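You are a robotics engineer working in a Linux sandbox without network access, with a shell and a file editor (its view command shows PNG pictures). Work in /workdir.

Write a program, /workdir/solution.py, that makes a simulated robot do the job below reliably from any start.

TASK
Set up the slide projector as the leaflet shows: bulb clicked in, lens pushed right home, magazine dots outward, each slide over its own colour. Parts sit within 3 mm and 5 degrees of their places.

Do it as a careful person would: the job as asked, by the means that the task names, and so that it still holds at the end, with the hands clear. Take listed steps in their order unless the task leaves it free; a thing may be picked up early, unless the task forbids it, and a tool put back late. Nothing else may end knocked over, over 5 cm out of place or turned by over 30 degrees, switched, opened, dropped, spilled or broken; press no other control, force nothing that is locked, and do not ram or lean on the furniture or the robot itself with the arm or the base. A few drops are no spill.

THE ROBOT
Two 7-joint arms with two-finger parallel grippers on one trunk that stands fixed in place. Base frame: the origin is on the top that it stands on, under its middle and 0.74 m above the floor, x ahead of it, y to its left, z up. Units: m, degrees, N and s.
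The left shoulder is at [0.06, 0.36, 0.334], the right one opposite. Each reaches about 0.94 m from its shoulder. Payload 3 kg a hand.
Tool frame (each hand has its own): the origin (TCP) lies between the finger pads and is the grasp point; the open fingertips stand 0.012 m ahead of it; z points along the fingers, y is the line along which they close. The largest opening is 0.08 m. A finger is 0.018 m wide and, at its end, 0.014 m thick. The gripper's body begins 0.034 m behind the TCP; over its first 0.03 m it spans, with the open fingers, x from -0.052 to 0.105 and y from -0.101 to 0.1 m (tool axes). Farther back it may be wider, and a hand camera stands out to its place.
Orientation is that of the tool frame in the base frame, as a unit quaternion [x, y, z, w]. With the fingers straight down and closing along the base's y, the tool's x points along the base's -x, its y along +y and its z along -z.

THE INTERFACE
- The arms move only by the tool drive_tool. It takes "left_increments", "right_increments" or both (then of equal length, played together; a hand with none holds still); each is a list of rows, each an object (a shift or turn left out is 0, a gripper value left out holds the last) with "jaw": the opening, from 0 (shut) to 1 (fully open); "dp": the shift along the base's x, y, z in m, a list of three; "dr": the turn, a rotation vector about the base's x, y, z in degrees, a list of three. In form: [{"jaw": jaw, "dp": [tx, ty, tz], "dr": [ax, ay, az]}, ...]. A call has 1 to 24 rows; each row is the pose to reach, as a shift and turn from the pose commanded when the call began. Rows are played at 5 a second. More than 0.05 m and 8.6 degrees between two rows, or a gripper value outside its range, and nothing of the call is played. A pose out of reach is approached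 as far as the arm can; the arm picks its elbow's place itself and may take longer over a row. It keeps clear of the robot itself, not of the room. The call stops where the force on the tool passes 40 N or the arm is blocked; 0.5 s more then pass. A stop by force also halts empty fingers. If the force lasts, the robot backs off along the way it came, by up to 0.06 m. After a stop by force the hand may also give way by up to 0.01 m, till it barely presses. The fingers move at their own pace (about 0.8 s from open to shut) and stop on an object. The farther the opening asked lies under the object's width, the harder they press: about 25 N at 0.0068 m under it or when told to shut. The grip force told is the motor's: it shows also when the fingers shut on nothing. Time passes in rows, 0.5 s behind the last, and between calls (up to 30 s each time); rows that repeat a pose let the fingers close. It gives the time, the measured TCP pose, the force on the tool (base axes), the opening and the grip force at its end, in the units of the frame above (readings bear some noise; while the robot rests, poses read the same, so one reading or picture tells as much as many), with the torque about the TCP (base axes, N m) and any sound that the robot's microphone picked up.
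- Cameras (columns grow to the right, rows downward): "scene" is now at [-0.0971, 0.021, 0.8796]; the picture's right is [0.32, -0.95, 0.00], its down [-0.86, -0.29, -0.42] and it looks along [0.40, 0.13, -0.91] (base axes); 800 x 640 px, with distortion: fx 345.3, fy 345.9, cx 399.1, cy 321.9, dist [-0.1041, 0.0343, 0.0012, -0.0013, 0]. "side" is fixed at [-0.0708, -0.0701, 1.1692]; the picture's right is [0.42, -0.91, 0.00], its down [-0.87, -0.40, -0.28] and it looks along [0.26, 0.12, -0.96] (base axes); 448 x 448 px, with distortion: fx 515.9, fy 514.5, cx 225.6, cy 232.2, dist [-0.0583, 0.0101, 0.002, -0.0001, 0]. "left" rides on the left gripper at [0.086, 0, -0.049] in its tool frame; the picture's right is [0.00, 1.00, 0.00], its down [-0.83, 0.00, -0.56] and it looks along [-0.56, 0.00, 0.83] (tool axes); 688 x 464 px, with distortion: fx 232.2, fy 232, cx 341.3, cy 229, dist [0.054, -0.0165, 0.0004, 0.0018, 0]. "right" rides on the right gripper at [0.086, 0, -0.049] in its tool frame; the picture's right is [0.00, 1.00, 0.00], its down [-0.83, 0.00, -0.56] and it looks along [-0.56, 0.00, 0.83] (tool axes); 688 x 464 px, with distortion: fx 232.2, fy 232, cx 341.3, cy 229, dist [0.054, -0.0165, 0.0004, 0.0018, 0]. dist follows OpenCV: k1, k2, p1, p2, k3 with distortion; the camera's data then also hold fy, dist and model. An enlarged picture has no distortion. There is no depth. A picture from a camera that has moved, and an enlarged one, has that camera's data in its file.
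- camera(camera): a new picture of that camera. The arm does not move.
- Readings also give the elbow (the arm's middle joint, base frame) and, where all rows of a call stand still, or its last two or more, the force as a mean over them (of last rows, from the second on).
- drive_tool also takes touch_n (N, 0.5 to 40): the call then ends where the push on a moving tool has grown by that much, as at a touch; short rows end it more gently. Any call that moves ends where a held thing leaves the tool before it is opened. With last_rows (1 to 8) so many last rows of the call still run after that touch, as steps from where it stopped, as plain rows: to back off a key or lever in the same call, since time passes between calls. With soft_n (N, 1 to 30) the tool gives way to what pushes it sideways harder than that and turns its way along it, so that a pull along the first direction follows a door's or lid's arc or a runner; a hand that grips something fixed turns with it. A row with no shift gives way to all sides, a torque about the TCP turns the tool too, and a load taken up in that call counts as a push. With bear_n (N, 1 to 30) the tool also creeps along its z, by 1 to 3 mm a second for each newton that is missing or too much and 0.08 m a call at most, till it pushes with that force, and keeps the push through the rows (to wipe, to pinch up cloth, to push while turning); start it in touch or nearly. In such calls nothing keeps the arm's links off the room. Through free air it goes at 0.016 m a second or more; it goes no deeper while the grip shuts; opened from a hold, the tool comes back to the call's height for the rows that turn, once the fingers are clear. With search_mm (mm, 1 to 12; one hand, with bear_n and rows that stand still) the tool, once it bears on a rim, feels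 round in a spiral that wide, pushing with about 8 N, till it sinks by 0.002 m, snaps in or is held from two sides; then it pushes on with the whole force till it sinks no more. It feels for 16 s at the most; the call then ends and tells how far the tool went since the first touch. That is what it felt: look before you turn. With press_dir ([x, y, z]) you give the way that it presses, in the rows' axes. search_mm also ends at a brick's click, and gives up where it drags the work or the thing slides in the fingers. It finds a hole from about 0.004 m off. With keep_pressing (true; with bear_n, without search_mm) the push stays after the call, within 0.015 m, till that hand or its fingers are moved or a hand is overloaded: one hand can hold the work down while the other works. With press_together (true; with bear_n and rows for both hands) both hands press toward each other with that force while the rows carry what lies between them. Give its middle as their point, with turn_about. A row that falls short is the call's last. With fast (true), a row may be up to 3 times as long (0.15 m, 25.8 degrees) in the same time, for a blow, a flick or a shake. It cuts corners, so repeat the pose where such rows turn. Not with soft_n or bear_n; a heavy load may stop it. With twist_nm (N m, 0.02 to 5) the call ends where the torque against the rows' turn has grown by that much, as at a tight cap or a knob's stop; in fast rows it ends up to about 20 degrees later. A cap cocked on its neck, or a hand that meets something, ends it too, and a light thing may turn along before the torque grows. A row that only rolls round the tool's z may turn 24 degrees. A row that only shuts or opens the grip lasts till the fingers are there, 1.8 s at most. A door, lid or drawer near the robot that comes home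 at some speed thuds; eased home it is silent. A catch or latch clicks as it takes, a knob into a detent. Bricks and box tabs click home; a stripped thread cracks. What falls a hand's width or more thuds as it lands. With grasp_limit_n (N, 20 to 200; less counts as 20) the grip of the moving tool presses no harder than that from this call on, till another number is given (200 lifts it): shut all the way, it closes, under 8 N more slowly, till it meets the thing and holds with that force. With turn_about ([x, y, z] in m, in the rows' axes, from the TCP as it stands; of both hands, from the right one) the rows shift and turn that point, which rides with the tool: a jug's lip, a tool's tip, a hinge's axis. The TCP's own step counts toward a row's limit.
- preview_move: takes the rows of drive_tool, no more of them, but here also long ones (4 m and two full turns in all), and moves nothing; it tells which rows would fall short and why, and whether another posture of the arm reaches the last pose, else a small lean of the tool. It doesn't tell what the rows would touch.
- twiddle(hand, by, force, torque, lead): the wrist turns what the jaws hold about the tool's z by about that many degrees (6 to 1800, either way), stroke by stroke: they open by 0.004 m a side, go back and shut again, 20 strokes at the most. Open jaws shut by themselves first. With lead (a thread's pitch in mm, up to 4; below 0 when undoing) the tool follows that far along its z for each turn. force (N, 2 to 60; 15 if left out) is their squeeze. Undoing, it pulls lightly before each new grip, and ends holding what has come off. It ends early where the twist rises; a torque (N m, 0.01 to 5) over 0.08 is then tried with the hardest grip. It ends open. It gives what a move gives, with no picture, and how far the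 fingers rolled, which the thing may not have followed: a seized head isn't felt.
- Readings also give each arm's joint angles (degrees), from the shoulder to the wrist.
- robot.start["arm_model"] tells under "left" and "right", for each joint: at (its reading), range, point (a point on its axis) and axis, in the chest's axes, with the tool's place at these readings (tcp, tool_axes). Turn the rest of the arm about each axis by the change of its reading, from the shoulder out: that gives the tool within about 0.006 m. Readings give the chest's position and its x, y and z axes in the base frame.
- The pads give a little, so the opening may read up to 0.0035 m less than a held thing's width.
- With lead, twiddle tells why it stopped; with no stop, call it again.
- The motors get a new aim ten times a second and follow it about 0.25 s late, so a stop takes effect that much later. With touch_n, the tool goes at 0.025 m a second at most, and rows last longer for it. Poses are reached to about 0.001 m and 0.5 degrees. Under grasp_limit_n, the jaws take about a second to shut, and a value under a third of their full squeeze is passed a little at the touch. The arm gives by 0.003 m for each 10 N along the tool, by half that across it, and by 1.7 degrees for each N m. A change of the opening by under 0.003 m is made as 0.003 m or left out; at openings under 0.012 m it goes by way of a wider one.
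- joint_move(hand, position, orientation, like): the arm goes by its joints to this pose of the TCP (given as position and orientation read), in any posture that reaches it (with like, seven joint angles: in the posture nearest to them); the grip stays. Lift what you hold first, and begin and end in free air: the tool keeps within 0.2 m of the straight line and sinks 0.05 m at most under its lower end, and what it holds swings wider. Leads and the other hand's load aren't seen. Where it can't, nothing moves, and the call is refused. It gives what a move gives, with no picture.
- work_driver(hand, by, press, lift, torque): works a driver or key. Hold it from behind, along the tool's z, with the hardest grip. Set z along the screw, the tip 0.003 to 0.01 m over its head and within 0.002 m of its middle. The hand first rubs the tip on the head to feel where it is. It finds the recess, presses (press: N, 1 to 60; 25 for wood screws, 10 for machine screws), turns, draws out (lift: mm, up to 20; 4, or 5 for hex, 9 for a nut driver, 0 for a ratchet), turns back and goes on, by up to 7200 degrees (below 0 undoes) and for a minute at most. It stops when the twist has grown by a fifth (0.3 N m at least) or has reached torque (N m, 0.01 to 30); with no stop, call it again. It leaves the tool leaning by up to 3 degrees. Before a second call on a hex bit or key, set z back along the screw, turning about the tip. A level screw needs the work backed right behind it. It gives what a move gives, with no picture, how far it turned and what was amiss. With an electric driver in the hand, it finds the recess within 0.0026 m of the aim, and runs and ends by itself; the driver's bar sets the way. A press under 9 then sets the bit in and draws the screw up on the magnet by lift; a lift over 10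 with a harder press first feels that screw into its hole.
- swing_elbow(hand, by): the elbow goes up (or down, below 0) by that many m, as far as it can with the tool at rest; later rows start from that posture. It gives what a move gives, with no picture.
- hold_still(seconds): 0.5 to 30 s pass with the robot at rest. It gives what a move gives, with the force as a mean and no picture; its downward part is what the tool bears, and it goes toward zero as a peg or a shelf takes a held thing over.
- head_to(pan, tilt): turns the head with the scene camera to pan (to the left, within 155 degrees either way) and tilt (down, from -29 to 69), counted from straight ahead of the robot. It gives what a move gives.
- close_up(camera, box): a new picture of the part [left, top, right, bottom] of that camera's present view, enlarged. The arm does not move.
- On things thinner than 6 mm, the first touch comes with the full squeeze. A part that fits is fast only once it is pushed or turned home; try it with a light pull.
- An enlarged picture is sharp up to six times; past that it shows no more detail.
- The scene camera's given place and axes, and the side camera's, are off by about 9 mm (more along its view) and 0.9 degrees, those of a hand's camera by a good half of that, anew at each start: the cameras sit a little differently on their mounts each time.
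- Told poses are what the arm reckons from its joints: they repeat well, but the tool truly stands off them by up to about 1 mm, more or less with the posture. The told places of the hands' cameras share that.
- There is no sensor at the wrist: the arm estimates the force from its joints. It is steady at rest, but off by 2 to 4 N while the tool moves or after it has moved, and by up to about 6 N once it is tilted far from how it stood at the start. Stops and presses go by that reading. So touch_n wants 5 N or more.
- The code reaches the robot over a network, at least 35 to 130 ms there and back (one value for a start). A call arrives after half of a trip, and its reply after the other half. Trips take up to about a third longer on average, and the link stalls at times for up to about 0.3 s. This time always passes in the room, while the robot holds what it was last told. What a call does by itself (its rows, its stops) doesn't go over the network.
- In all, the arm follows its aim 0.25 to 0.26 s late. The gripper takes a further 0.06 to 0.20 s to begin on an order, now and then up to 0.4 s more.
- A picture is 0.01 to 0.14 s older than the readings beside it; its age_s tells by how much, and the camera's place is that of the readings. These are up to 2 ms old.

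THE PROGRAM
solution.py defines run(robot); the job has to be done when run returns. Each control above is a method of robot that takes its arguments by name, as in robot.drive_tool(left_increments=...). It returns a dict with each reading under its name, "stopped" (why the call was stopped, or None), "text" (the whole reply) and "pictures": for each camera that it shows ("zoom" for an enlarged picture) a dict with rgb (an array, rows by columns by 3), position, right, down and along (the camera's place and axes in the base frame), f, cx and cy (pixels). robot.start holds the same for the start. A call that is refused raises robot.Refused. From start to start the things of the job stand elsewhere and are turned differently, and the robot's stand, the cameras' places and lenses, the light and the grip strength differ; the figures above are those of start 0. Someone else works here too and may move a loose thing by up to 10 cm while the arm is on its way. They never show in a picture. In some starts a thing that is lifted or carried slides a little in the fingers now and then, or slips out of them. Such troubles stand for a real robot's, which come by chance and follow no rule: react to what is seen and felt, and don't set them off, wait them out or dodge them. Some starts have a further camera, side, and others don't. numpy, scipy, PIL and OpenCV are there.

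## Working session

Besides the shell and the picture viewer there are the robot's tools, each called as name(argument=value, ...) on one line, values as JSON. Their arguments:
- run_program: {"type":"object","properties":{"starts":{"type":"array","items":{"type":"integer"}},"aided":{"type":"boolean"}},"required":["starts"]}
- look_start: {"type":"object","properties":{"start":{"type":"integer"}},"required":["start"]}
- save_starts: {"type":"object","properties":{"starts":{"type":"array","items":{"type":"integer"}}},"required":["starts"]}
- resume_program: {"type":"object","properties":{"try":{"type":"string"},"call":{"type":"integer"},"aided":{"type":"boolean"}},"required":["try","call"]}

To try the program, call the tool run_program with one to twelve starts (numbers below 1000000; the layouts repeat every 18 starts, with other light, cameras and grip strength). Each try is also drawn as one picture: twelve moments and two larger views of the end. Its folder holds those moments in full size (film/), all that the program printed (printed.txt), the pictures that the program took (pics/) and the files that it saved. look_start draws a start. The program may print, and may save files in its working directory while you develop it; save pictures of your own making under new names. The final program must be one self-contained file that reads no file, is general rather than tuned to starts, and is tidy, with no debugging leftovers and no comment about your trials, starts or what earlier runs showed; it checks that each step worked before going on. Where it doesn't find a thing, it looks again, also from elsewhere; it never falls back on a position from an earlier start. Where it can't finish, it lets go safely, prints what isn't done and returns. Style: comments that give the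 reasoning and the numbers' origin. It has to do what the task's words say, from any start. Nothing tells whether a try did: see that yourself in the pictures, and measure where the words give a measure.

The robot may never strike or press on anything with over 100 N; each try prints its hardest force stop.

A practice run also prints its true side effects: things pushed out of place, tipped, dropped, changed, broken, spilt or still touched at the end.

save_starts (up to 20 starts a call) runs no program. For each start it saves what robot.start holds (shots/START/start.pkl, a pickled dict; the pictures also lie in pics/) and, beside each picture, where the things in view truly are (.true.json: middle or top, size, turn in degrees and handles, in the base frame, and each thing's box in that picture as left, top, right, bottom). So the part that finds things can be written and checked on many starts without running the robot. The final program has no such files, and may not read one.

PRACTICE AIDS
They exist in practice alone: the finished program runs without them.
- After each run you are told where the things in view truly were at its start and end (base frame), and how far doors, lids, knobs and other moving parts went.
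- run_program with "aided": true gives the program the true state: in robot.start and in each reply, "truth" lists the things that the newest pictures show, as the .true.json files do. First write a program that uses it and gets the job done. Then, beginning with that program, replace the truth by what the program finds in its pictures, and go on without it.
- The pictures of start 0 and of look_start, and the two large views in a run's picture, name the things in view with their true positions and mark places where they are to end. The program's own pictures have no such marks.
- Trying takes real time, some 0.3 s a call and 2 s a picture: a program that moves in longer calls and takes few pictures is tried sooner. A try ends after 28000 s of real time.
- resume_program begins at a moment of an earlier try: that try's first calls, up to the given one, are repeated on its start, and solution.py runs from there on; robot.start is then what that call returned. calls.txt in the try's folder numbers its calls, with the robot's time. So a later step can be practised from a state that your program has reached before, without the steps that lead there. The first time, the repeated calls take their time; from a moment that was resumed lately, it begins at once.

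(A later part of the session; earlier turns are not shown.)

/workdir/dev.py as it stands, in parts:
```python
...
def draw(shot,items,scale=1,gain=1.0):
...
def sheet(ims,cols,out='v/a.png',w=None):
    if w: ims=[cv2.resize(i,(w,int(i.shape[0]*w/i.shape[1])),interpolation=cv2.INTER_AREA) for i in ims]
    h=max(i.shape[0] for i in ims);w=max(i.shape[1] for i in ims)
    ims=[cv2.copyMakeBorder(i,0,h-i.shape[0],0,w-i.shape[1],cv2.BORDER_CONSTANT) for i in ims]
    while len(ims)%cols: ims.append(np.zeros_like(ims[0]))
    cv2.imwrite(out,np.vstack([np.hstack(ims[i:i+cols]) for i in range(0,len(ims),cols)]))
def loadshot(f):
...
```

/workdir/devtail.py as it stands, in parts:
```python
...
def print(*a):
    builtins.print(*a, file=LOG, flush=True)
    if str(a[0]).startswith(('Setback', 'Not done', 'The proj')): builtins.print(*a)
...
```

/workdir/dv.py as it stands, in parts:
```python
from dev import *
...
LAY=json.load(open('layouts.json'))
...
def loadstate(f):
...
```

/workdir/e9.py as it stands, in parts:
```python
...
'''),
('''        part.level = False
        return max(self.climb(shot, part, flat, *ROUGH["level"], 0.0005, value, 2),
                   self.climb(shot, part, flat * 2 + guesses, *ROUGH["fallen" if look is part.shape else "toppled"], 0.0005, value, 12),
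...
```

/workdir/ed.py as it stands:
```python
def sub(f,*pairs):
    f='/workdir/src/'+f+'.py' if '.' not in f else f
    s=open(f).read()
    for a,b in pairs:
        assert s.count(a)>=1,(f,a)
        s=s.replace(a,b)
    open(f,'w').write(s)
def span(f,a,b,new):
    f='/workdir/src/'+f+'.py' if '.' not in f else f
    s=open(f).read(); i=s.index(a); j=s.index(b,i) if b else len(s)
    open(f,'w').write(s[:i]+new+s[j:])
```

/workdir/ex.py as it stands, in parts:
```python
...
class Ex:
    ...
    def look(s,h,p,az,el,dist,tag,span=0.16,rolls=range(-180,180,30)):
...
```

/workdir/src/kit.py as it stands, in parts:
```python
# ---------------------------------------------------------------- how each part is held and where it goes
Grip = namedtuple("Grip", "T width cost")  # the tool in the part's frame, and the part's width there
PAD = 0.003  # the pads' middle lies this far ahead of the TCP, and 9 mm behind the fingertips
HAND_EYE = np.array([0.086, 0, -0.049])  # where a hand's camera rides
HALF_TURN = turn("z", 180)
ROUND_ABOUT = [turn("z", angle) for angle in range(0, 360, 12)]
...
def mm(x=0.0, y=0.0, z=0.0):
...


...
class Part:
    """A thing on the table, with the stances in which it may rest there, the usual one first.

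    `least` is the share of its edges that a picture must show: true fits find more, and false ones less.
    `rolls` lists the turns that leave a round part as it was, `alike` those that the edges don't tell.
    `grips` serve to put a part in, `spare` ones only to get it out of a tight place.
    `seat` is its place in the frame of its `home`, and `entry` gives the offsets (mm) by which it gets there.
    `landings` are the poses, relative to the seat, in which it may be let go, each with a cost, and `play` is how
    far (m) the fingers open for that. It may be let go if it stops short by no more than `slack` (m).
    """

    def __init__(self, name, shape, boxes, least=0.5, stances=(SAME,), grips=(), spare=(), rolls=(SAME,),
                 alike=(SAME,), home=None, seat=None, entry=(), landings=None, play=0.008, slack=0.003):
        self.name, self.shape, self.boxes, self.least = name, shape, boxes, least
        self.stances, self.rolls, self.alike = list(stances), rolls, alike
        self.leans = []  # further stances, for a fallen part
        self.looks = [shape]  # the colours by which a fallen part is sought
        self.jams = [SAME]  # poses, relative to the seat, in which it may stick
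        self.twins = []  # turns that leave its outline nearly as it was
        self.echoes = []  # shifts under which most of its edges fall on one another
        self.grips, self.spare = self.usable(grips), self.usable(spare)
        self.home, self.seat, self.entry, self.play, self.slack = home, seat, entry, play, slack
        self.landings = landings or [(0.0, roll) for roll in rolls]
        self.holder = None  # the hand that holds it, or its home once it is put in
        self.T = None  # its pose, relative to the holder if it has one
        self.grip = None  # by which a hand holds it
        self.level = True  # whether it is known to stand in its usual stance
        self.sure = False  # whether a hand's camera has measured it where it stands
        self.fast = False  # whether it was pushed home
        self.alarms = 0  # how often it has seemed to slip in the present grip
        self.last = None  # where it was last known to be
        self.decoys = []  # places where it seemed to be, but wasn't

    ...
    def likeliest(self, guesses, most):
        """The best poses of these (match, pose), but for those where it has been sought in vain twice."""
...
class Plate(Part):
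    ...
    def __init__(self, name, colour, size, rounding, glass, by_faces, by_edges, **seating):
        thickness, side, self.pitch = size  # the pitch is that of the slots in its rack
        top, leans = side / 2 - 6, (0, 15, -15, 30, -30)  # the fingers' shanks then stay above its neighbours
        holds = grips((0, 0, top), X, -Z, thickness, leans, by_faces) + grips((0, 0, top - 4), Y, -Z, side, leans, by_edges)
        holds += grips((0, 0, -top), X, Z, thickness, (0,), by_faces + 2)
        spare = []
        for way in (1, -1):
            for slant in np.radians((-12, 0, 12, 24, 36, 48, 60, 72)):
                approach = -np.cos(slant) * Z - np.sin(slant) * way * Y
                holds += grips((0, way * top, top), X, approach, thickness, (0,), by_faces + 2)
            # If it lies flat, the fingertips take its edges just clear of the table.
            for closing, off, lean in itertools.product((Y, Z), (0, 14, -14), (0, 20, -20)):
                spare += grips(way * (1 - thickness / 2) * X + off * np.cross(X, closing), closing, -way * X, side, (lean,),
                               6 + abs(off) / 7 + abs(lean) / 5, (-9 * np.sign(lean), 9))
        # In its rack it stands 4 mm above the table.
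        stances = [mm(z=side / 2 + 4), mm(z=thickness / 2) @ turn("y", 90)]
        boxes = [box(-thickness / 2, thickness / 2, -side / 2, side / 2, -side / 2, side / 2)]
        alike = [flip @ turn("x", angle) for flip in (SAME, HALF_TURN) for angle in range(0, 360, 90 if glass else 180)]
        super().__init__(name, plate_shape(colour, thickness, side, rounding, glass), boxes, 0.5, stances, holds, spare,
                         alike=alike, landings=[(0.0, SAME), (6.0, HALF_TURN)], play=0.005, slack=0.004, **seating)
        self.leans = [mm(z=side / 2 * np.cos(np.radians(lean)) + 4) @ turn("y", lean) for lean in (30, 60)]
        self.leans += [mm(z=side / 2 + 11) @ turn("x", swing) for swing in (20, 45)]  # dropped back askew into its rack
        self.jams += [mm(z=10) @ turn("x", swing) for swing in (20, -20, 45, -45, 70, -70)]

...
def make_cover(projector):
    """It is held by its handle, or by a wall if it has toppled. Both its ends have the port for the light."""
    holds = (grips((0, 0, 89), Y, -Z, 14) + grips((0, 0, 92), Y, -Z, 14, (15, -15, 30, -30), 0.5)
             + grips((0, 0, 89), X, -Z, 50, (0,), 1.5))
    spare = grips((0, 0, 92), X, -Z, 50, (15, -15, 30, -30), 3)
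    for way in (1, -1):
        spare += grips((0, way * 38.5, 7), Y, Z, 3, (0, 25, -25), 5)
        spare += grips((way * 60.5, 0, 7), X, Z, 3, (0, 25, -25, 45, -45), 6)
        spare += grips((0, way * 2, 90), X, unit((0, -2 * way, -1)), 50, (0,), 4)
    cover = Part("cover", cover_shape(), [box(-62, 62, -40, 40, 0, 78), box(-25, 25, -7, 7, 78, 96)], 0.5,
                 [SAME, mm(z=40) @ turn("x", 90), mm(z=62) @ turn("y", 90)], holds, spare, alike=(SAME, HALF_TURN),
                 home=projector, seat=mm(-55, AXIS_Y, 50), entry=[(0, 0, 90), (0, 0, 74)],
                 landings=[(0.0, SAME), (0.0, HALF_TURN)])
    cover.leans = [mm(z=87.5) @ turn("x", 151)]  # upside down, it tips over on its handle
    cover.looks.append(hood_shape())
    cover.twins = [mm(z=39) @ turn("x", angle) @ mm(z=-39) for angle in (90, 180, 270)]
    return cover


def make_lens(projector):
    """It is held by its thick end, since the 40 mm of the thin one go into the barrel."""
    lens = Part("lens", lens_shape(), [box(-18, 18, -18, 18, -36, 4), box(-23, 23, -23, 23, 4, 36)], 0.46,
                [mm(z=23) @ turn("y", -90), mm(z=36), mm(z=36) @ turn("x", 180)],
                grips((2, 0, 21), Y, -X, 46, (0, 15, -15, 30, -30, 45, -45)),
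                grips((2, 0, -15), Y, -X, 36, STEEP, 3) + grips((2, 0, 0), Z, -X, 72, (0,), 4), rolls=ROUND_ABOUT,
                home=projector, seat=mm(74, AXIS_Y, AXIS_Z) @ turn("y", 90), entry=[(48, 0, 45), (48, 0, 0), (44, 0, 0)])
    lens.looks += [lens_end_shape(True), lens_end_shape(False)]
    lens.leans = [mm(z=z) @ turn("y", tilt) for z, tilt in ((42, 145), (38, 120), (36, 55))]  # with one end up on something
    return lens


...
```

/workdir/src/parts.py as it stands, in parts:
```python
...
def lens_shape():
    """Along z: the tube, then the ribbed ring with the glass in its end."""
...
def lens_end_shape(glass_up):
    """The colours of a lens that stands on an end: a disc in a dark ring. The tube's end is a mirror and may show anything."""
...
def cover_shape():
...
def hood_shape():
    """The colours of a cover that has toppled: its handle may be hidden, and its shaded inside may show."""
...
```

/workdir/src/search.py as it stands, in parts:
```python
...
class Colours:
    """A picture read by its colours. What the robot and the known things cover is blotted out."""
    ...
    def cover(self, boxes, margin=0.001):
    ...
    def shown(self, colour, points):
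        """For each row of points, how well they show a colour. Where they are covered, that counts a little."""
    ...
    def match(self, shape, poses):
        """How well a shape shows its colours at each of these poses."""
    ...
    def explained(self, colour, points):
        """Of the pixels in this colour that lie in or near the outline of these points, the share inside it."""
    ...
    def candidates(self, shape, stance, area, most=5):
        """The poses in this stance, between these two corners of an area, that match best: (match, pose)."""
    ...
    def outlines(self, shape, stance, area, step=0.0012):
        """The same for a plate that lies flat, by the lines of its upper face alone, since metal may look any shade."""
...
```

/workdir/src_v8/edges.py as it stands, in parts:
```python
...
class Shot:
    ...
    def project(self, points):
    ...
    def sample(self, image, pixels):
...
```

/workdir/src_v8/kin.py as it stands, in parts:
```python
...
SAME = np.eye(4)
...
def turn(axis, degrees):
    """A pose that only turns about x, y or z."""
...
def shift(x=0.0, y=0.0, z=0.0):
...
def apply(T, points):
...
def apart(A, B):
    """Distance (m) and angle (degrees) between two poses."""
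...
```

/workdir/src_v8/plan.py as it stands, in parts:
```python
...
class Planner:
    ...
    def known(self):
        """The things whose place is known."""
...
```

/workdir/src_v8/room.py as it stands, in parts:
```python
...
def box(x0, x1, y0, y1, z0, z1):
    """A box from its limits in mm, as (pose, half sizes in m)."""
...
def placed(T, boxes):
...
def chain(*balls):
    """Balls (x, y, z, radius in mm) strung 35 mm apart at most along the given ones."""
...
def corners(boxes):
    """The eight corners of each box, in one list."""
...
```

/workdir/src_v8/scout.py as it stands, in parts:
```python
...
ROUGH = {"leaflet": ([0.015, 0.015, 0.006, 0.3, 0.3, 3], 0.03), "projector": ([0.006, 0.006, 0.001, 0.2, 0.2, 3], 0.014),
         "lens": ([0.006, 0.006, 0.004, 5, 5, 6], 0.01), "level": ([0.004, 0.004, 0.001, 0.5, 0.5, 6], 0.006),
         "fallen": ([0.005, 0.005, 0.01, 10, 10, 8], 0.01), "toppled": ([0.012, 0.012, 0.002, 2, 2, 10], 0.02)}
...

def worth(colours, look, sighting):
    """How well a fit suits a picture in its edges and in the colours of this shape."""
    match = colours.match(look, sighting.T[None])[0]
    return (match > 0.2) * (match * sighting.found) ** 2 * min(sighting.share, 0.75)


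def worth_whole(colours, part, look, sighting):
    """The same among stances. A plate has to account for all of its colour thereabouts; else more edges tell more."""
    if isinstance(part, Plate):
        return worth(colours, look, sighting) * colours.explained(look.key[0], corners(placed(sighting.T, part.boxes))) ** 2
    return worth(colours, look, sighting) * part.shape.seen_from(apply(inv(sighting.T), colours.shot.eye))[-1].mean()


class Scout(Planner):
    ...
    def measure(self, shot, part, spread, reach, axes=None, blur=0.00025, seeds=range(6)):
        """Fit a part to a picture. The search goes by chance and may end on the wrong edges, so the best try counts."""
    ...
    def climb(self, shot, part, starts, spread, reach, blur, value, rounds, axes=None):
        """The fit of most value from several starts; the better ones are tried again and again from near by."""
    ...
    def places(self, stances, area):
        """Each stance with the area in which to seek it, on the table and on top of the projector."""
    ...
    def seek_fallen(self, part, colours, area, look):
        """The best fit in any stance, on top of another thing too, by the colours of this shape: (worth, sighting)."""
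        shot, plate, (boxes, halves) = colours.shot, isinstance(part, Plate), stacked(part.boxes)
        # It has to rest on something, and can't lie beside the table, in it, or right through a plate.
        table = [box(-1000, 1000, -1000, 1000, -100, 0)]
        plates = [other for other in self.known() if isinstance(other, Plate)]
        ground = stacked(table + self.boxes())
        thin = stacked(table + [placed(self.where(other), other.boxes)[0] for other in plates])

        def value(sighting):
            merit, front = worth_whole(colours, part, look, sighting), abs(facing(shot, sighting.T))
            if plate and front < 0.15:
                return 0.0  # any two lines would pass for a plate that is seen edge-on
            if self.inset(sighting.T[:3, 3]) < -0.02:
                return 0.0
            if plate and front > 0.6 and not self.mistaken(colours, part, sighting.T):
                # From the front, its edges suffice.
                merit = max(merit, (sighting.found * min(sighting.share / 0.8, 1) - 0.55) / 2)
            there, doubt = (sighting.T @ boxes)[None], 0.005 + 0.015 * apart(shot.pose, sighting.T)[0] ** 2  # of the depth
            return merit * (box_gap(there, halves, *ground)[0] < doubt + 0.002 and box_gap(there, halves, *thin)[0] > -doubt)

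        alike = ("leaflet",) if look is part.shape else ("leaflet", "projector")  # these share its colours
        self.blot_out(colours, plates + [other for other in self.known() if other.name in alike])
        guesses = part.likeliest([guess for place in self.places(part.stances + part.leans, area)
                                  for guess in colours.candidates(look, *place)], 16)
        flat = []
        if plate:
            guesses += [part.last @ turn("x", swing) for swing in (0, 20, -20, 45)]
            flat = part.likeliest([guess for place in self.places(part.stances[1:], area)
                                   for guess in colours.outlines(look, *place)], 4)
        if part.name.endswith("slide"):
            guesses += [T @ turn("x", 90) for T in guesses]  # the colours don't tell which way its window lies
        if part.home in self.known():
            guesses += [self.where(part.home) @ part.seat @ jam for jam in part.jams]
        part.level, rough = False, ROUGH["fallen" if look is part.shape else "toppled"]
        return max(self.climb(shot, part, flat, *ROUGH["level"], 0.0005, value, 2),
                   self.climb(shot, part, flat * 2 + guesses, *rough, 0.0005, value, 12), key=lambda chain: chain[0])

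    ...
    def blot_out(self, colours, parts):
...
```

```bash
cd /workdir && cat > t105.py <<'E'
from dv import *
run,st='081_start817','s046'
J=loadstate(f'runs/{run}/{st}.pkl'); p=J.kit['lens']; p.holder=None; p.level=False
s,d=loadshot(f'runs/{run}/f061_lens.pkl')
starts=[shift(.421,-.026,.042)@turn('z',y)@turn('y',t) for y in range(0,360,20) for t in (135,)]
v,b=J.climb(s,p,starts,[.002,.002,.002,6,6,6],0.008,0.0005,lambda x:x.found,6); print(v,b.T, np.degrees(np.arccos(b.T[2,2])))
T=b.T; pickle.dump(T,open('cache/T817.pkl','wb')); ims=[]
for f in ['o046','f037_lens','f038_lens','f044_lens','f046_lens','f048_lens','f061_lens','f063_lens']:
    s,d=loadshot(f'runs/{run}/{f}.pkl'); c=Colours(s); p.T=T
    r=J.measure(s,p,[.001]*3+[1]*3,0.003,blur=0.0005)
    J.blot_out(c,[o for o in J.known() if isinstance(o,Plate) or o.name=='leaflet'])
    print(f,'found %.2f %.2f'%(r.found,r.share),'match',c.match(p.shape,r.T[None]),{k:round(float(c.shown(k,apply(r.T,v)[None])[0]),2) for k,v in p.shape.spots.items()})
    ims.append(draw(s,[(p.shape,r.T)]))
sheet(ims,4,w=450)
E
OMP_NUM_THREADS=1 python3 t105.py
```

```text
0.6626348875664921 [[ 0.737  0.26  -0.623  0.42 ]
 [ 0.199 -0.965 -0.168 -0.026]
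 [-0.646 -0.001 -0.764  0.043]
 [ 0.     0.     0.     1.   ]] 139.7965503588421
o046 found 0.50 1.00 match [0.114] {'black': 0.41, 'steel': 0.39, 'not black': 0.95, 'not steel': 0.74}
f037_lens found 0.63 1.00 match [0.133] {'black': 0.47, 'steel': 0.39, 'not black': 0.96, 'not steel': 0.77}
f038_lens found 0.63 1.00 match [0.201] {'black': 0.65, 'steel': 0.37, 'not black': 0.94, 'not steel': 0.87}
f044_lens found 0.72 1.00 match [0.16] {'black': 0.3, 'steel': 0.68, 'not black': 0.99, 'not steel': 0.78}
f046_lens found 0.79 0.91 match [0.122] {'black': 0.46, 'steel': 0.39, 'not black': 0.97, 'not steel': 0.71}
f048_lens found 0.84 1.00 match [0.127] {'black': 0.48, 'steel': 0.36, 'not black': 0.97, 'not steel': 0.76}
f061_lens found 0.66 1.00 match [0.143] {'black': 0.55, 'steel': 0.38, 'not black': 0.96, 'not steel': 0.7}
f063_lens found 0.78 1.00 match [0.126] {'black': 0.46, 'steel': 0.39, 'not black': 0.97, 'not steel': 0.73}
```

View /workdir/v/a.png

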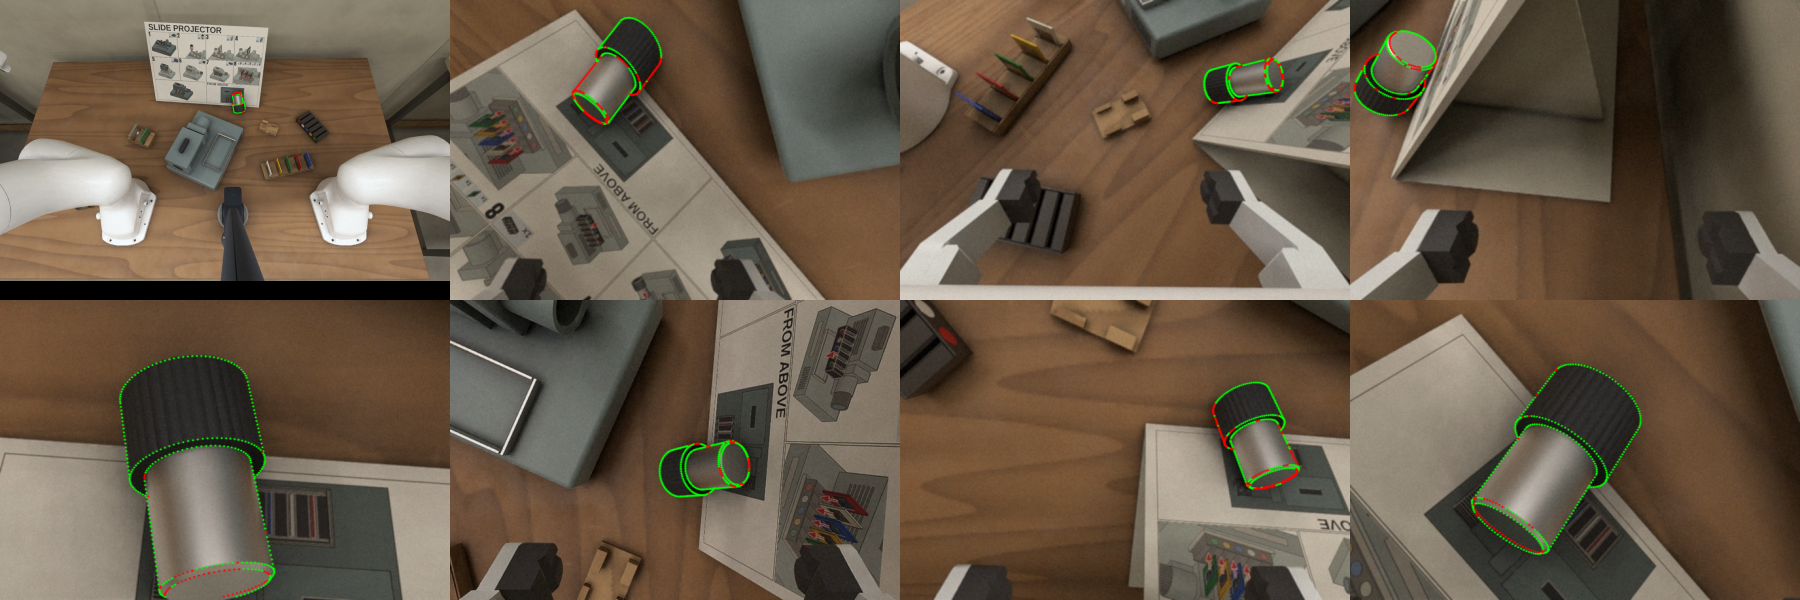

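```bash
cd /workdir && python3 - <<'E'
from ed import *
sub('scout',('''        alike = ("leaflet",) if look is part.shape else ("leaflet", "projector")  # these share its colours
        self.blot_out(colours, plates + [other for other in self.known() if other.name in alike])
''','''        self.blot_out(colours, plates + [other for other in self.known() if other.name in part.looks[look]])
'''))
sub('kit',('''        self.looks = [shape]  # the colours by which a fallen part is sought
''','''        self.looks = {shape: ["leaflet"]}  # the colours by which a fallen part is sought, and the things that share them
'''),('''    cover.looks.append(hood_shape())
''','''    cover.looks[hood_shape()] = ["leaflet", "projector"]
'''),('''    lens.looks += [lens_end_shape(True), lens_end_shape(False)]
''','''    lens.looks = {lens.shape: ["magazine"]}
    lens.looks.update({lens_end_shape(glass_up): ["leaflet", "projector", "magazine"] for glass_up in (True, False)})
'''))
E
grep -n "looks" src/*.py
export OMP_NUM_THREADS=1; (python3 t104.py 0 > o1.txt 2>&1 &) ; python3 t104.py 1 > o2.txt 2>&1; sleep 10; cat o1.txt o2.txt
```

```text
src/head.py:6:Every contact is made under a force limit. When a step fails, the job looks at everything anew and goes on from
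src/kit.py:43:        self.looks = {shape: ["leaflet"]}  # the colours by which a fallen part is sought, and the things that share them
src/kit.py:163:    cover.looks[hood_shape()] = ["leaflet", "projector"]
src/kit.py:175:    lens.looks = {lens.shape: ["magazine"]}
src/kit.py:176:    lens.looks.update({lens_end_shape(glass_up): ["leaflet", "projector", "magazine"] for glass_up in (True, False)})
src/rig.py:8:    """A step didn't work; the job looks at things anew and goes on from what it finds."""
src/scout.py:51:        self.misses = 0  # the looks in a row that were in vain
src/scout.py:155:            # After looks that were in vain, other sides get their chance.
src/scout.py:216:        """Measure a thing that this hand looks at. If it isn't there, look round: it may have been moved."""
src/scout.py:321:        self.blot_out(colours, plates + [other for other in self.known() if other.name in part.looks[look]])
src/scout.py:342:        for look in part.looks if part.home and part.last is not None else ():
081_start814 o050 False  11s
081_start814 f054_lens True (array([ -7.,   0., -13.]), 'tilt', np.float64(91.0), 'found 0.40') 7s
081_start814 f056_lens False  8s
081_start814 f065_lens True (array([ -5.,  -4., -11.]), 'tilt', np.float64(96.0), 'found 0.42') 5s
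081_start814 f077_lens False  8s
081_start814 f082_lens True (array([-0., -0., -0.]), 'tilt', np.float64(121.0), 'found 0.78') 8s
081_start814 f090_lens True (array([-0., -1., -2.]), 'tilt', np.float64(119.0), 'found 0.59') 9s
081_start814 f097_lens True (array([-0., -1., -0.]), 'tilt', np.float64(120.0), 'found 0.71') 5s
081_start817 o046 False  9s
081_start817 f037_lens False  8s
081_start817 f038_lens False  6s
081_start817 f044_lens True (array([ -8.,  10., -14.]), 'tilt', np.float64(85.0), 'found 0.40') 4s
081_start817 f046_lens False  7s
081_start817 f048_lens False  8s
081_start817 f061_lens False  8s
081_start817 f063_lens True (array([-2.,  0.,  1.]), 'tilt', np.float64(141.0), 'found 0.76') 6s
```

```bash
cd /workdir && cat > t105.py <<'E'
from dv import *
for run,st,pics,c0,tilt in (('081_start817','s046',['o046','f037_lens','f038_lens','f044_lens','f046_lens','f048_lens','f061_lens','f063_lens'],(.421,-.026,.042),139),('081_start814','s059',['f082_lens','o050','f054_lens','f056_lens','f065_lens','f077_lens'],(.405,.101,.038),121)):
  J=loadstate(f'runs/{run}/{st}.pkl'); p=J.kit['lens']; p.holder=None; p.level=False
  s,d=loadshot(f'runs/{run}/{"f061_lens" if tilt>130 else "f082_lens"}.pkl')
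  starts=[shift(*c0)@turn('z',y)@turn('y',tilt) for y in range(0,360,20)]
  v,b=J.climb(s,p,starts,[.002,.002,.002,6,6,6],0.008,0.0005,lambda x:x.found,6); T=b.T
  for f in pics:
    s,d=loadshot(f'runs/{run}/{f}.pkl'); c=Colours(s); p.T=T
    r=J.measure(s,p,[.001]*3+[1]*3,0.003,blur=0.0005)
    J.blot_out(c,[o for o in J.known() if isinstance(o,Plate) or o.name=='magazine'])
    print(f,'found %.2f %.2f'%(r.found,r.share),'match',c.match(p.shape,r.T[None]),{k:round(float(c.shown(k,apply(r.T,v)[None])[0]),2) for k,v in p.shape.spots.items()},[np.median(s.sample(c.channels,s.project(apply(r.T,p.shape.spots[k]))),0).round(2) for k in ('black','steel')])
    g=sorted([g for place in J.places(p.stances+p.leans,J.area) for g in c.candidates(p.shape,*place)],key=lambda g:-g[0])
    print('    ',[(round(m,2),int(1000*apart(G,r.T)[0]),int(np.degrees(np.arccos(G[:3,2]@r.T[:3,2])))) for m,G in g[:16]])
E
OMP_NUM_THREADS=1 python3 t105.py 2>&1 | sed 's/np.float64//g; s/array//g'
```

```text
o046 found 0.50 1.00 match [0.298] {'black': 0.92, 'steel': 0.96, 'not black': 0.96, 'not steel': 0.35} [([ 4.14,  0.08, -0.01], dtype=float32), ([ 4.99,  0.14, -0.  ], dtype=float32)]
     [((0.61), 147, 40), ((0.59), 63, 27), ((0.59), 95, 27), ((0.57), 10, 26), ((0.56), 88, 40), ((0.56), 25, 49), ((0.55), 54, 40), ((0.55), 98, 49), ((0.54), 14, 40), ((0.53), 68, 47), ((0.53), 156, 50), ((0.51), 36, 101), ((0.5), 26, 62), ((0.5), 18, 40), ((0.48), 35, 80), ((0.48), 65, 65)]
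f037_lens found 0.64 1.00 match [0.267] {'black': 0.74, 'steel': 0.93, 'not black': 0.96, 'not steel': 0.4} [([ 4.17,  0.1 , -0.01], dtype=float32), ([5.15, 0.15, 0.  ], dtype=float32)]
     [((0.64), 53, 36), ((0.61), 58, 20), ((0.61), 13, 92), ((0.57), 53, 40), ((0.54), 21, 61), ((0.53), 35, 104), ((0.51), 37, 66), ((0.51), 13, 40), ((0.49), 84, 40), ((0.49), 25, 86), ((0.49), 7, 28), ((0.48), 19, 45), ((0.45), 67, 74), ((0.44), 12, 39), ((0.42), 19, 43), ((0.41), 24, 128)]
f038_lens found 0.63 1.00 match [0.336] {'black': 0.69, 'steel': 0.88, 'not black': 0.96, 'not steel': 0.57} [([4.04, 0.22, 0.01], dtype=float32), ([4.94, 0.25, 0.02], dtype=float32)]
     [((0.73), 26, 61), ((0.72), 9, 29), ((0.68), 11, 9), ((0.51), 13, 97), ((0.41), 8, 39), ((0.39), 177, 57), ((0.38), 31, 94), ((0.37), 182, 77), ((0.36), 27, 66), ((0.33), 39, 129), ((0.32), 181, 39), ((0.31), 150, 4), ((0.3), 159, 52), ((0.3), 23, 99), ((0.3), 161, 102), ((0.29), 159, 74)]
f044_lens found 0.73 1.00 match [0.22] {'black': 0.32, 'steel': 0.85, 'not black': 0.99, 'not steel': 0.82} [([ 4.85,  0.31, -0.02], dtype=float32), ([ 5.48,  0.24, -0.  ], dtype=float32)]
     [((0.44), 11, 28), ((0.41), 22, 77), ((0.41), 8, 17), ((0.28), 23, 86), ((0.26), 51, 92), ((0.26), 38, 75), ((0.26), 42, 107), ((0.24), 33, 140), ((0.23), 13, 39), ((0.22), 23, 51), ((0.21), 84, 53), ((0.21), 87, 140), ((0.21), 90, 86), ((0.2), 6, 106), ((0.2), 67, 63), ((0.2), 23, 22)]
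f046_lens found 0.79 0.91 match [0.145] {'black': 0.78, 'steel': 0.92, 'not black': 0.97, 'not steel': 0.21} [([ 4.24,  0.1 , -0.03], dtype=float32), ([ 5.21,  0.14, -0.01], dtype=float32)]
     [((0.55), 24, 52), ((0.55), 11, 16), ((0.54), 26, 44), ((0.53), 12, 39), ((0.49), 33, 73), ((0.45), 5, 26), ((0.44), 61, 48), ((0.43), 82, 39), ((0.43), 42, 74), ((0.4), 13, 92), ((0.39), 57, 57), ((0.39), 24, 39), ((0.38), 53, 39), ((0.37), 20, 51), ((0.37), 22, 50), ((0.35), 68, 79)]
f048_lens found 0.85 1.00 match [0.114] {'black': 0.46, 'steel': 0.8, 'not black': 0.96, 'not steel': 0.32} [([ 4.24,  0.22, -0.01], dtype=float32), ([4.73, 0.24, 0.01], dtype=float32)]
     [((0.49), 60, 65), ((0.49), 37, 66), ((0.46), 32, 71), ((0.42), 23, 46), ((0.42), 25, 141), ((0.41), 19, 51), ((0.41), 76, 75), ((0.41), 67, 56), ((0.4), 75, 37), ((0.39), 32, 113), ((0.39), 8, 23), ((0.39), 173, 85), ((0.39), 188, 87), ((0.38), 29, 86), ((0.37), 26, 141), ((0.35), 176, 113)]
f061_lens found 0.66 1.00 match [0.1] {'black': 0.75, 'steel': 0.92, 'not black': 0.97, 'not steel': 0.15} [([ 4.18,  0.1 , -0.03], dtype=float32), ([ 5.12,  0.14, -0.02], dtype=float32)]
     [((0.73), 21, 54), ((0.7), 10, 28), ((0.69), 9, 23), ((0.62), 35, 56), ((0.6), 12, 88), ((0.58), 27, 51), ((0.55), 10, 40), ((0.53), 30, 71), ((0.52), 51, 29), ((0.5), 51, 72), ((0.48), 56, 21), ((0.48), 63, 52), ((0.47), 30, 97), ((0.46), 30, 38), ((0.42), 49, 90), ((0.42), 65, 54)]
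f063_lens found 0.78 1.00 match [0.252] {'black': 0.78, 'steel': 0.93, 'not black': 0.97, 'not steel': 0.36} [([ 4.28,  0.11, -0.01], dtype=float32), ([5.21, 0.14, 0.01], dtype=float32)]
     [((0.59), 8, 24), ((0.54), 60, 47), ((0.53), 26, 43), ((0.52), 14, 40), ((0.52), 55, 46), ((0.51), 26, 53), ((0.5), 53, 40), ((0.49), 68, 69), ((0.48), 38, 99), ((0.46), 33, 73), ((0.43), 4, 24), ((0.43), 69, 81), ((0.42), 87, 18), ((0.42), 19, 54), ((0.41), 13, 91), ((0.41), 42, 75)]
f082_lens found 0.78 1.00 match [0.263] {'black': 0.58, 'steel': 0.87, 'not black': 0.97, 'not steel': 0.53} [([4.26, 0.2 , 0.  ], dtype=float32), ([5.15, 0.28, 0.01], dtype=float32)]
     [((0.75), 11, 5), ((0.74), 21, 32), ((0.64), 16, 24), ((0.63), 15, 72), ((0.34), 190, 105), ((0.33), 135, 78), ((0.33), 108, 113), ((0.32), 255, 81), ((0.32), 100, 59), ((0.31), 190, 77), ((0.31), 100, 79), ((0.31), 174, 123), ((0.31), 117, 77), ((0.31), 165, 145), ((0.3), 116, 53), ((0.3), 107, 90)]
o050 found 0.60 1.00 match [0.093] {'black': 0.67, 'steel': 0.7, 'not black': 0.94, 'not steel': 0.21} [([ 4.39,  0.07, -0.01], dtype=float32), ([ 5.6 , -0.02, -0.01], dtype=float32)]
     [((0.39), 7, 45), ((0.38), 96, 45), ((0.38), 101, 40), ((0.37), 14, 59), ((0.37), 15, 53), ((0.37), 20, 44), ((0.36), 81, 50), ((0.36), 152, 59), ((0.36), 19, 36), ((0.36), 154, 44), ((0.36), 159, 39), ((0.35), 138, 51), ((0.34), 101, 46), ((0.34), 78, 46), ((0.34), 31, 49), ((0.34), 21, 45)]
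f054_lens found 0.77 1.00 match [0.231] {'black': 0.79, 'steel': 0.95, 'not black': 0.97, 'not steel': 0.32} [([4.28, 0.16, 0.01], dtype=float32), ([5.37, 0.19, 0.01], dtype=float32)]
     [((0.74), 12, 24), ((0.73), 11, 65), ((0.65), 17, 30), ((0.62), 15, 2), ((0.41), 18, 59), ((0.4), 209, 87), ((0.39), 4, 24), ((0.36), 216, 60), ((0.36), 213, 82), ((0.35), 209, 105), ((0.34), 184, 84), ((0.34), 189, 60), ((0.33), 204, 70), ((0.32), 186, 72), ((0.31), 67, 115), ((0.3), 190, 16)]
f056_lens found 0.75 1.00 match [0.026] {'black': 0.63, 'steel': 0.57, 'not black': 0.97, 'not steel': 0.07} [([ 4.44,  0.11, -0.01], dtype=float32), ([ 5.75,  0.04, -0.01], dtype=float32)]
     [((0.46), 19, 37), ((0.44), 11, 38), ((0.4), 14, 66), ((0.39), 17, 44), ((0.38), 14, 59), ((0.38), 16, 59), ((0.33), 23, 37), ((0.32), 28, 46), ((0.31), 16, 70), ((0.31), 31, 54), ((0.29), 28, 46), ((0.26), 24, 39), ((0.23), 67, 108), ((0.2), 46, 120), ((0.2), 23, 90), ((0.2), 88, 94)]
f065_lens found 0.74 1.00 match [0.077] {'black': 0.68, 'steel': 0.78, 'not black': 0.97, 'not steel': 0.15} [([ 4.33,  0.15, -0.  ], dtype=float32), ([ 5.53,  0.16, -0.  ], dtype=float32)]
     [((0.48), 17, 24), ((0.47), 21, 32), ((0.41), 16, 3), ((0.41), 12, 67), ((0.38), 19, 59), ((0.27), 14, 21), ((0.27), 24, 43), ((0.25), 19, 36), ((0.23), 58, 134), ((0.22), 59, 120), ((0.22), 14, 28), ((0.22), 58, 123), ((0.21), 62, 106), ((0.21), 75, 127), ((0.19), 17, 66), ((0.19), 29, 35)]
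f077_lens found 0.74 1.00 match [0.034] {'black': 0.62, 'steel': 0.57, 'not black': 0.97, 'not steel': 0.1} [([ 4.46,  0.11, -0.01], dtype=float32), ([ 5.75,  0.04, -0.01], dtype=float32)]
     [((0.47), 19, 37), ((0.44), 11, 39), ((0.39), 16, 45), ((0.38), 14, 59), ((0.38), 13, 66), ((0.34), 22, 37), ((0.32), 29, 47), ((0.32), 17, 70), ((0.31), 31, 54), ((0.31), 19, 59), ((0.3), 28, 46), ((0.26), 22, 39), ((0.22), 64, 119), ((0.21), 56, 120), ((0.21), 80, 116), ((0.21), 24, 91)]
```

```bash
cd /workdir && python3 - <<'E'
from ed import *
sub('scout',('''        self.blot_out(colours, plates + [other for other in self.known() if other.name in part.looks[look]])
        guesses = part.likeliest([guess for place in self.places(part.stances + part.leans, area)
                                  for guess in colours.candidates(look, *place)], 16)
''','''        self.blot_out(colours, plates + [other for other in self.known() if other.name in look.foils])
        guesses = part.likeliest([guess for place in self.places(look.stances, area)
                                  for guess in colours.candidates(look.shape, *place)], 16)
'''),('''                                   for guess in colours.outlines(look, *place)], 4)''','''                                   for guess in colours.outlines(look.shape, *place)], 4)'''),
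('''        part.level, rough = False, ROUGH["fallen" if look is part.shape else "toppled"]
''','''        part.level = False
'''),('''flat * 2 + guesses, *rough, 0.0005, value, 12), key=lambda chain: chain[0])''','''flat * 2 + guesses, *ROUGH[look.rough], 0.0005, value, 12), key=lambda chain: chain[0])'''),
('''worth_whole(colours, part, look, sighting), abs(''','''worth_whole(colours, part, look.shape, sighting), abs('''),
('''"""The best fit in any stance, on top of another thing too, by the colours of this shape: (worth, sighting)."""''','''"""The best fit with this look, on top of another thing too: (worth, sighting)."""'''),
('''def worth(colours, look, sighting):''','''def worth(colours, shape, sighting):'''),
('''    match = colours.match(look, sighting.T[None])[0]
    return (match > 0.2)''','''    match = colours.match(shape, sighting.T[None])[0]
    return (match > 0.2)'''),
('''def worth_whole(colours, part, look, sighting):''','''def worth_whole(colours, part, shape, sighting):'''),
('''        return worth(colours, look, sighting) * colours.explained(look.key[0], corners(placed(sighting.T, part.boxes))) ** 2
    return worth(colours, look, sighting) *''','''        return worth(colours, shape, sighting) * colours.explained(shape.key[0], corners(placed(sighting.T, part.boxes))) ** 2
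    return worth(colours, shape, sighting) *'''))
sub('kit',('''        self.leans = []  # further stances, for a fallen part
        self.looks = {shape: ["leaflet"]}  # the colours by which a fallen part is sought, and the things that share them
''','''        self.looks = [Look(shape, [*stances, *leans], ["leaflet"], "fallen")]
'''),('''Grip = namedtuple("Grip", "T width cost")  # the tool in the part's frame, and the part's width there
''','''Grip = namedtuple("Grip", "T width cost")  # the tool in the part's frame, and the part's width there
# A fallen part is sought by a shape's colours in some stances. Its foils are the things that share these colours.
Look = namedtuple("Look", "shape stances foils rough")
'''),
('''    """A thing on the table, with the stances in which it may rest there, the usual one first.
''','''    """A thing on the table, with the stances in which it may rest there, the usual one first, and those in which it may lean.
'''),
('''least=0.5, stances=(SAME,), grips=(), spare=(), rolls=(SAME,),
                 alike=(SAME,),''','''least=0.5, stances=(SAME,), grips=(), spare=(), leans=(), rolls=(SAME,),
                 alike=(SAME,),'''),
('''        boxes = [box(-thickness / 2''','''        leaning = [mm(z=side / 2 * np.cos(np.radians(lean)) + 4) @ turn("y", lean) for lean in (30, 60)]
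        leaning += [mm(z=side / 2 + 11) @ turn("x", swing) for swing in (20, 45)]  # dropped back askew into its rack
        boxes = [box(-thickness / 2'''),
('''stances, holds, spare,
                         alike=alike,''','''stances, holds, spare, leaning,
                         alike=alike,'''),
('''        self.leans = [mm(z=side / 2 * np.cos(np.radians(lean)) + 4) @ turn("y", lean) for lean in (30, 60)]
        self.leans += [mm(z=side / 2 + 11) @ turn("x", swing) for swing in (20, 45)]  # dropped back askew into its rack
''',''),
('''    cover = Part("cover", cover_shape(), [box(-62, 62, -40, 40, 0, 78), box(-25, 25, -7, 7, 78, 96)], 0.5,
                 [SAME, mm(z=40) @ turn("x", 90), mm(z=62) @ turn("y", 90)], holds, spare, alike=(SAME, HALF_TURN),
''','''    stances = [SAME, mm(z=40) @ turn("x", 90), mm(z=62) @ turn("y", 90)]
    leans = [mm(z=87.5) @ turn("x", 151)]  # upside down, it tips over on its handle
    cover = Part("cover", cover_shape(), [box(-62, 62, -40, 40, 0, 78), box(-25, 25, -7, 7, 78, 96)], 0.5,
                 stances, holds, spare, leans, alike=(SAME, HALF_TURN),
'''),
('''    cover.leans = [mm(z=87.5) @ turn("x", 151)]  # upside down, it tips over on its handle
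    cover.looks[hood_shape()] = ["leaflet", "projector"]
''','''    cover.looks.append(Look(hood_shape(), stances + leans, ["leaflet", "projector"], "toppled"))
'''),
('''    lens = Part("lens", lens_shape(), [box(-18, 18, -18, 18, -36, 4), box(-23, 23, -23, 23, 4, 36)], 0.46,
                [mm(z=23) @ turn("y", -90), mm(z=36), mm(z=36) @ turn("x", 180)],
''','''    stances = [mm(z=23) @ turn("y", -90), mm(z=36), mm(z=36) @ turn("x", 180)]
    leans = [mm(z=z) @ turn("y", tilt) for z, tilt in ((42, 142), (38, 120), (36, 55))]  # with one end up on something
    lens = Part("lens", lens_shape(), [box(-18, 18, -18, 18, -36, 4), box(-23, 23, -23, 23, 4, 36)], 0.46, stances,
'''),
('''    lens.looks = {lens.shape: ["magazine"]}
    lens.looks.update({lens_end_shape(glass_up): ["leaflet", "projector", "magazine"] for glass_up in (True, False)})
    lens.leans = [mm(z=z) @ turn("y", tilt) for z, tilt in ((42, 145), (38, 120), (36, 55))]  # with one end up on something
''','''    leaning = lens_shape()
    del leaning.spots["not steel"]  # it may lean on the leaflet, which is as pale as its tube
    lens.looks = [Look(lens.shape, stances, ["leaflet", "magazine"], "fallen"), Look(leaning, leans, ["magazine"], "fallen")]
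    lens.looks += [Look(lens_end_shape(glass_up), [stance], ["leaflet", "projector", "magazine"], "toppled")
                   for glass_up, stance in zip((True, False), stances[1:])]
'''))
E
grep -n "leans\|\.looks" src/*.py | cut -c1-150
export OMP_NUM_THREADS=1; (python3 t104.py 0 > o1.txt 2>&1 &) ; python3 t104.py 1 > o2.txt 2>&1; sleep 10; cat o1.txt o2.txt
```

```text
src/job.py:81:        roofed = self.room_gap(hand, way[-1]) < 0  # the leaflet leans out over the table
src/kit.py:19:def grips(at, closing, approach, width, leans=(0,), cost=0.0, pad=(0, 0)):
src/kit.py:26:            for y in (closing, -closing) for lean in leans]
src/kit.py:40:    def __init__(self, name, shape, boxes, least=0.5, stances=(SAME,), grips=(), spare=(), leans=(), rolls=(SAME,),
src/kit.py:44:        self.looks = [Look(shape, [*stances, *leans], ["leaflet"], "fallen")]
src/kit.py:82:        """From 0 to 1, how nearly the hand's camera sees only a round part's thick end, which doesn't tell how it leans."""
src/kit.py:105:        top, leans = side / 2 - 6, (0, 15, -15, 30, -30)  # the fingers' shanks then stay above its neighbours
src/kit.py:106:        holds = grips((0, 0, top), X, -Z, thickness, leans, by_faces) + grips((0, 0, top - 4), Y, -Z, side, leans, by_edges)
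src/kit.py:160:    leans = [mm(z=87.5) @ turn("x", 151)]  # upside down, it tips over on its handle
src/kit.py:162:                 stances, holds, spare, leans, alike=(SAME, HALF_TURN),
src/kit.py:165:    cover.looks.append(Look(hood_shape(), stances + leans, ["leaflet", "projector"], "toppled"))
src/kit.py:173:    leans = [mm(z=z) @ turn("y", tilt) for z, tilt in ((42, 142), (38, 120), (36, 55))]  # with one end up on something
src/kit.py:180:    lens.looks = [Look(lens.shape, stances, ["leaflet", "magazine"], "fallen"), Look(leaning, leans, ["magazine"], "fallen")]
src/kit.py:181:    lens.looks += [Look(lens_end_shape(glass_up), [stance], ["leaflet", "projector", "magazine"], "toppled")
src/plan.py:239:        # The fingertips, or their lowest edge if the hand leans, bear on the upper face.
src/scout.py:342:        for look in part.looks if part.home and part.last is not None else ():
081_start814 o050 False  9s
081_start814 f054_lens True (array([-1., -0., -0.]), 'tilt', np.float64(120.0), 'found 0.77') 7s
081_start814 f056_lens True (array([-0., -1.,  2.]), 'tilt', np.float64(121.0), 'found 0.77') 6s
081_start814 f065_lens True (array([-0.,  0.,  0.]), 'tilt', np.float64(121.0), 'found 0.75') 4s
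081_start814 f077_lens True (array([-0., -1.,  1.]), 'tilt', np.float64(121.0), 'found 0.75') 6s
081_start814 f082_lens True (array([-0., -0., -1.]), 'tilt', np.float64(121.0), 'found 0.77') 9s
081_start814 f090_lens True (array([-0.,  0., -0.]), 'tilt', np.float64(121.0), 'found 0.62') 8s
081_start814 f097_lens True (array([-0., -0.,  0.]), 'tilt', np.float64(120.0), 'found 0.71') 5s
081_start817 o046 True (array([ 4., -0., -8.]), 'tilt', np.float64(138.0), 'found 0.56') 11s
081_start817 f037_lens False  7s
081_start817 f038_lens True (array([-0.,  0.,  1.]), 'tilt', np.float64(141.0), 'found 0.64') 7s
081_start817 f044_lens True (array([ -8.,  10., -14.]), 'tilt', np.float64(85.0), 'found 0.40') 3s
081_start817 f046_lens True (array([-1.,  0.,  1.]), 'tilt', np.float64(140.0), 'found 0.79') 6s
081_start817 f048_lens True (array([-0., -1., -1.]), 'tilt', np.float64(140.0), 'found 0.87') 8s
081_start817 f061_lens True (array([-1.,  1.,  0.]), 'tilt', np.float64(140.0), 'found 0.66') 6s
081_start817 f063_lens True (array([-1.,  0.,  0.]), 'tilt', np.float64(140.0), 'found 0.78') 5s
```

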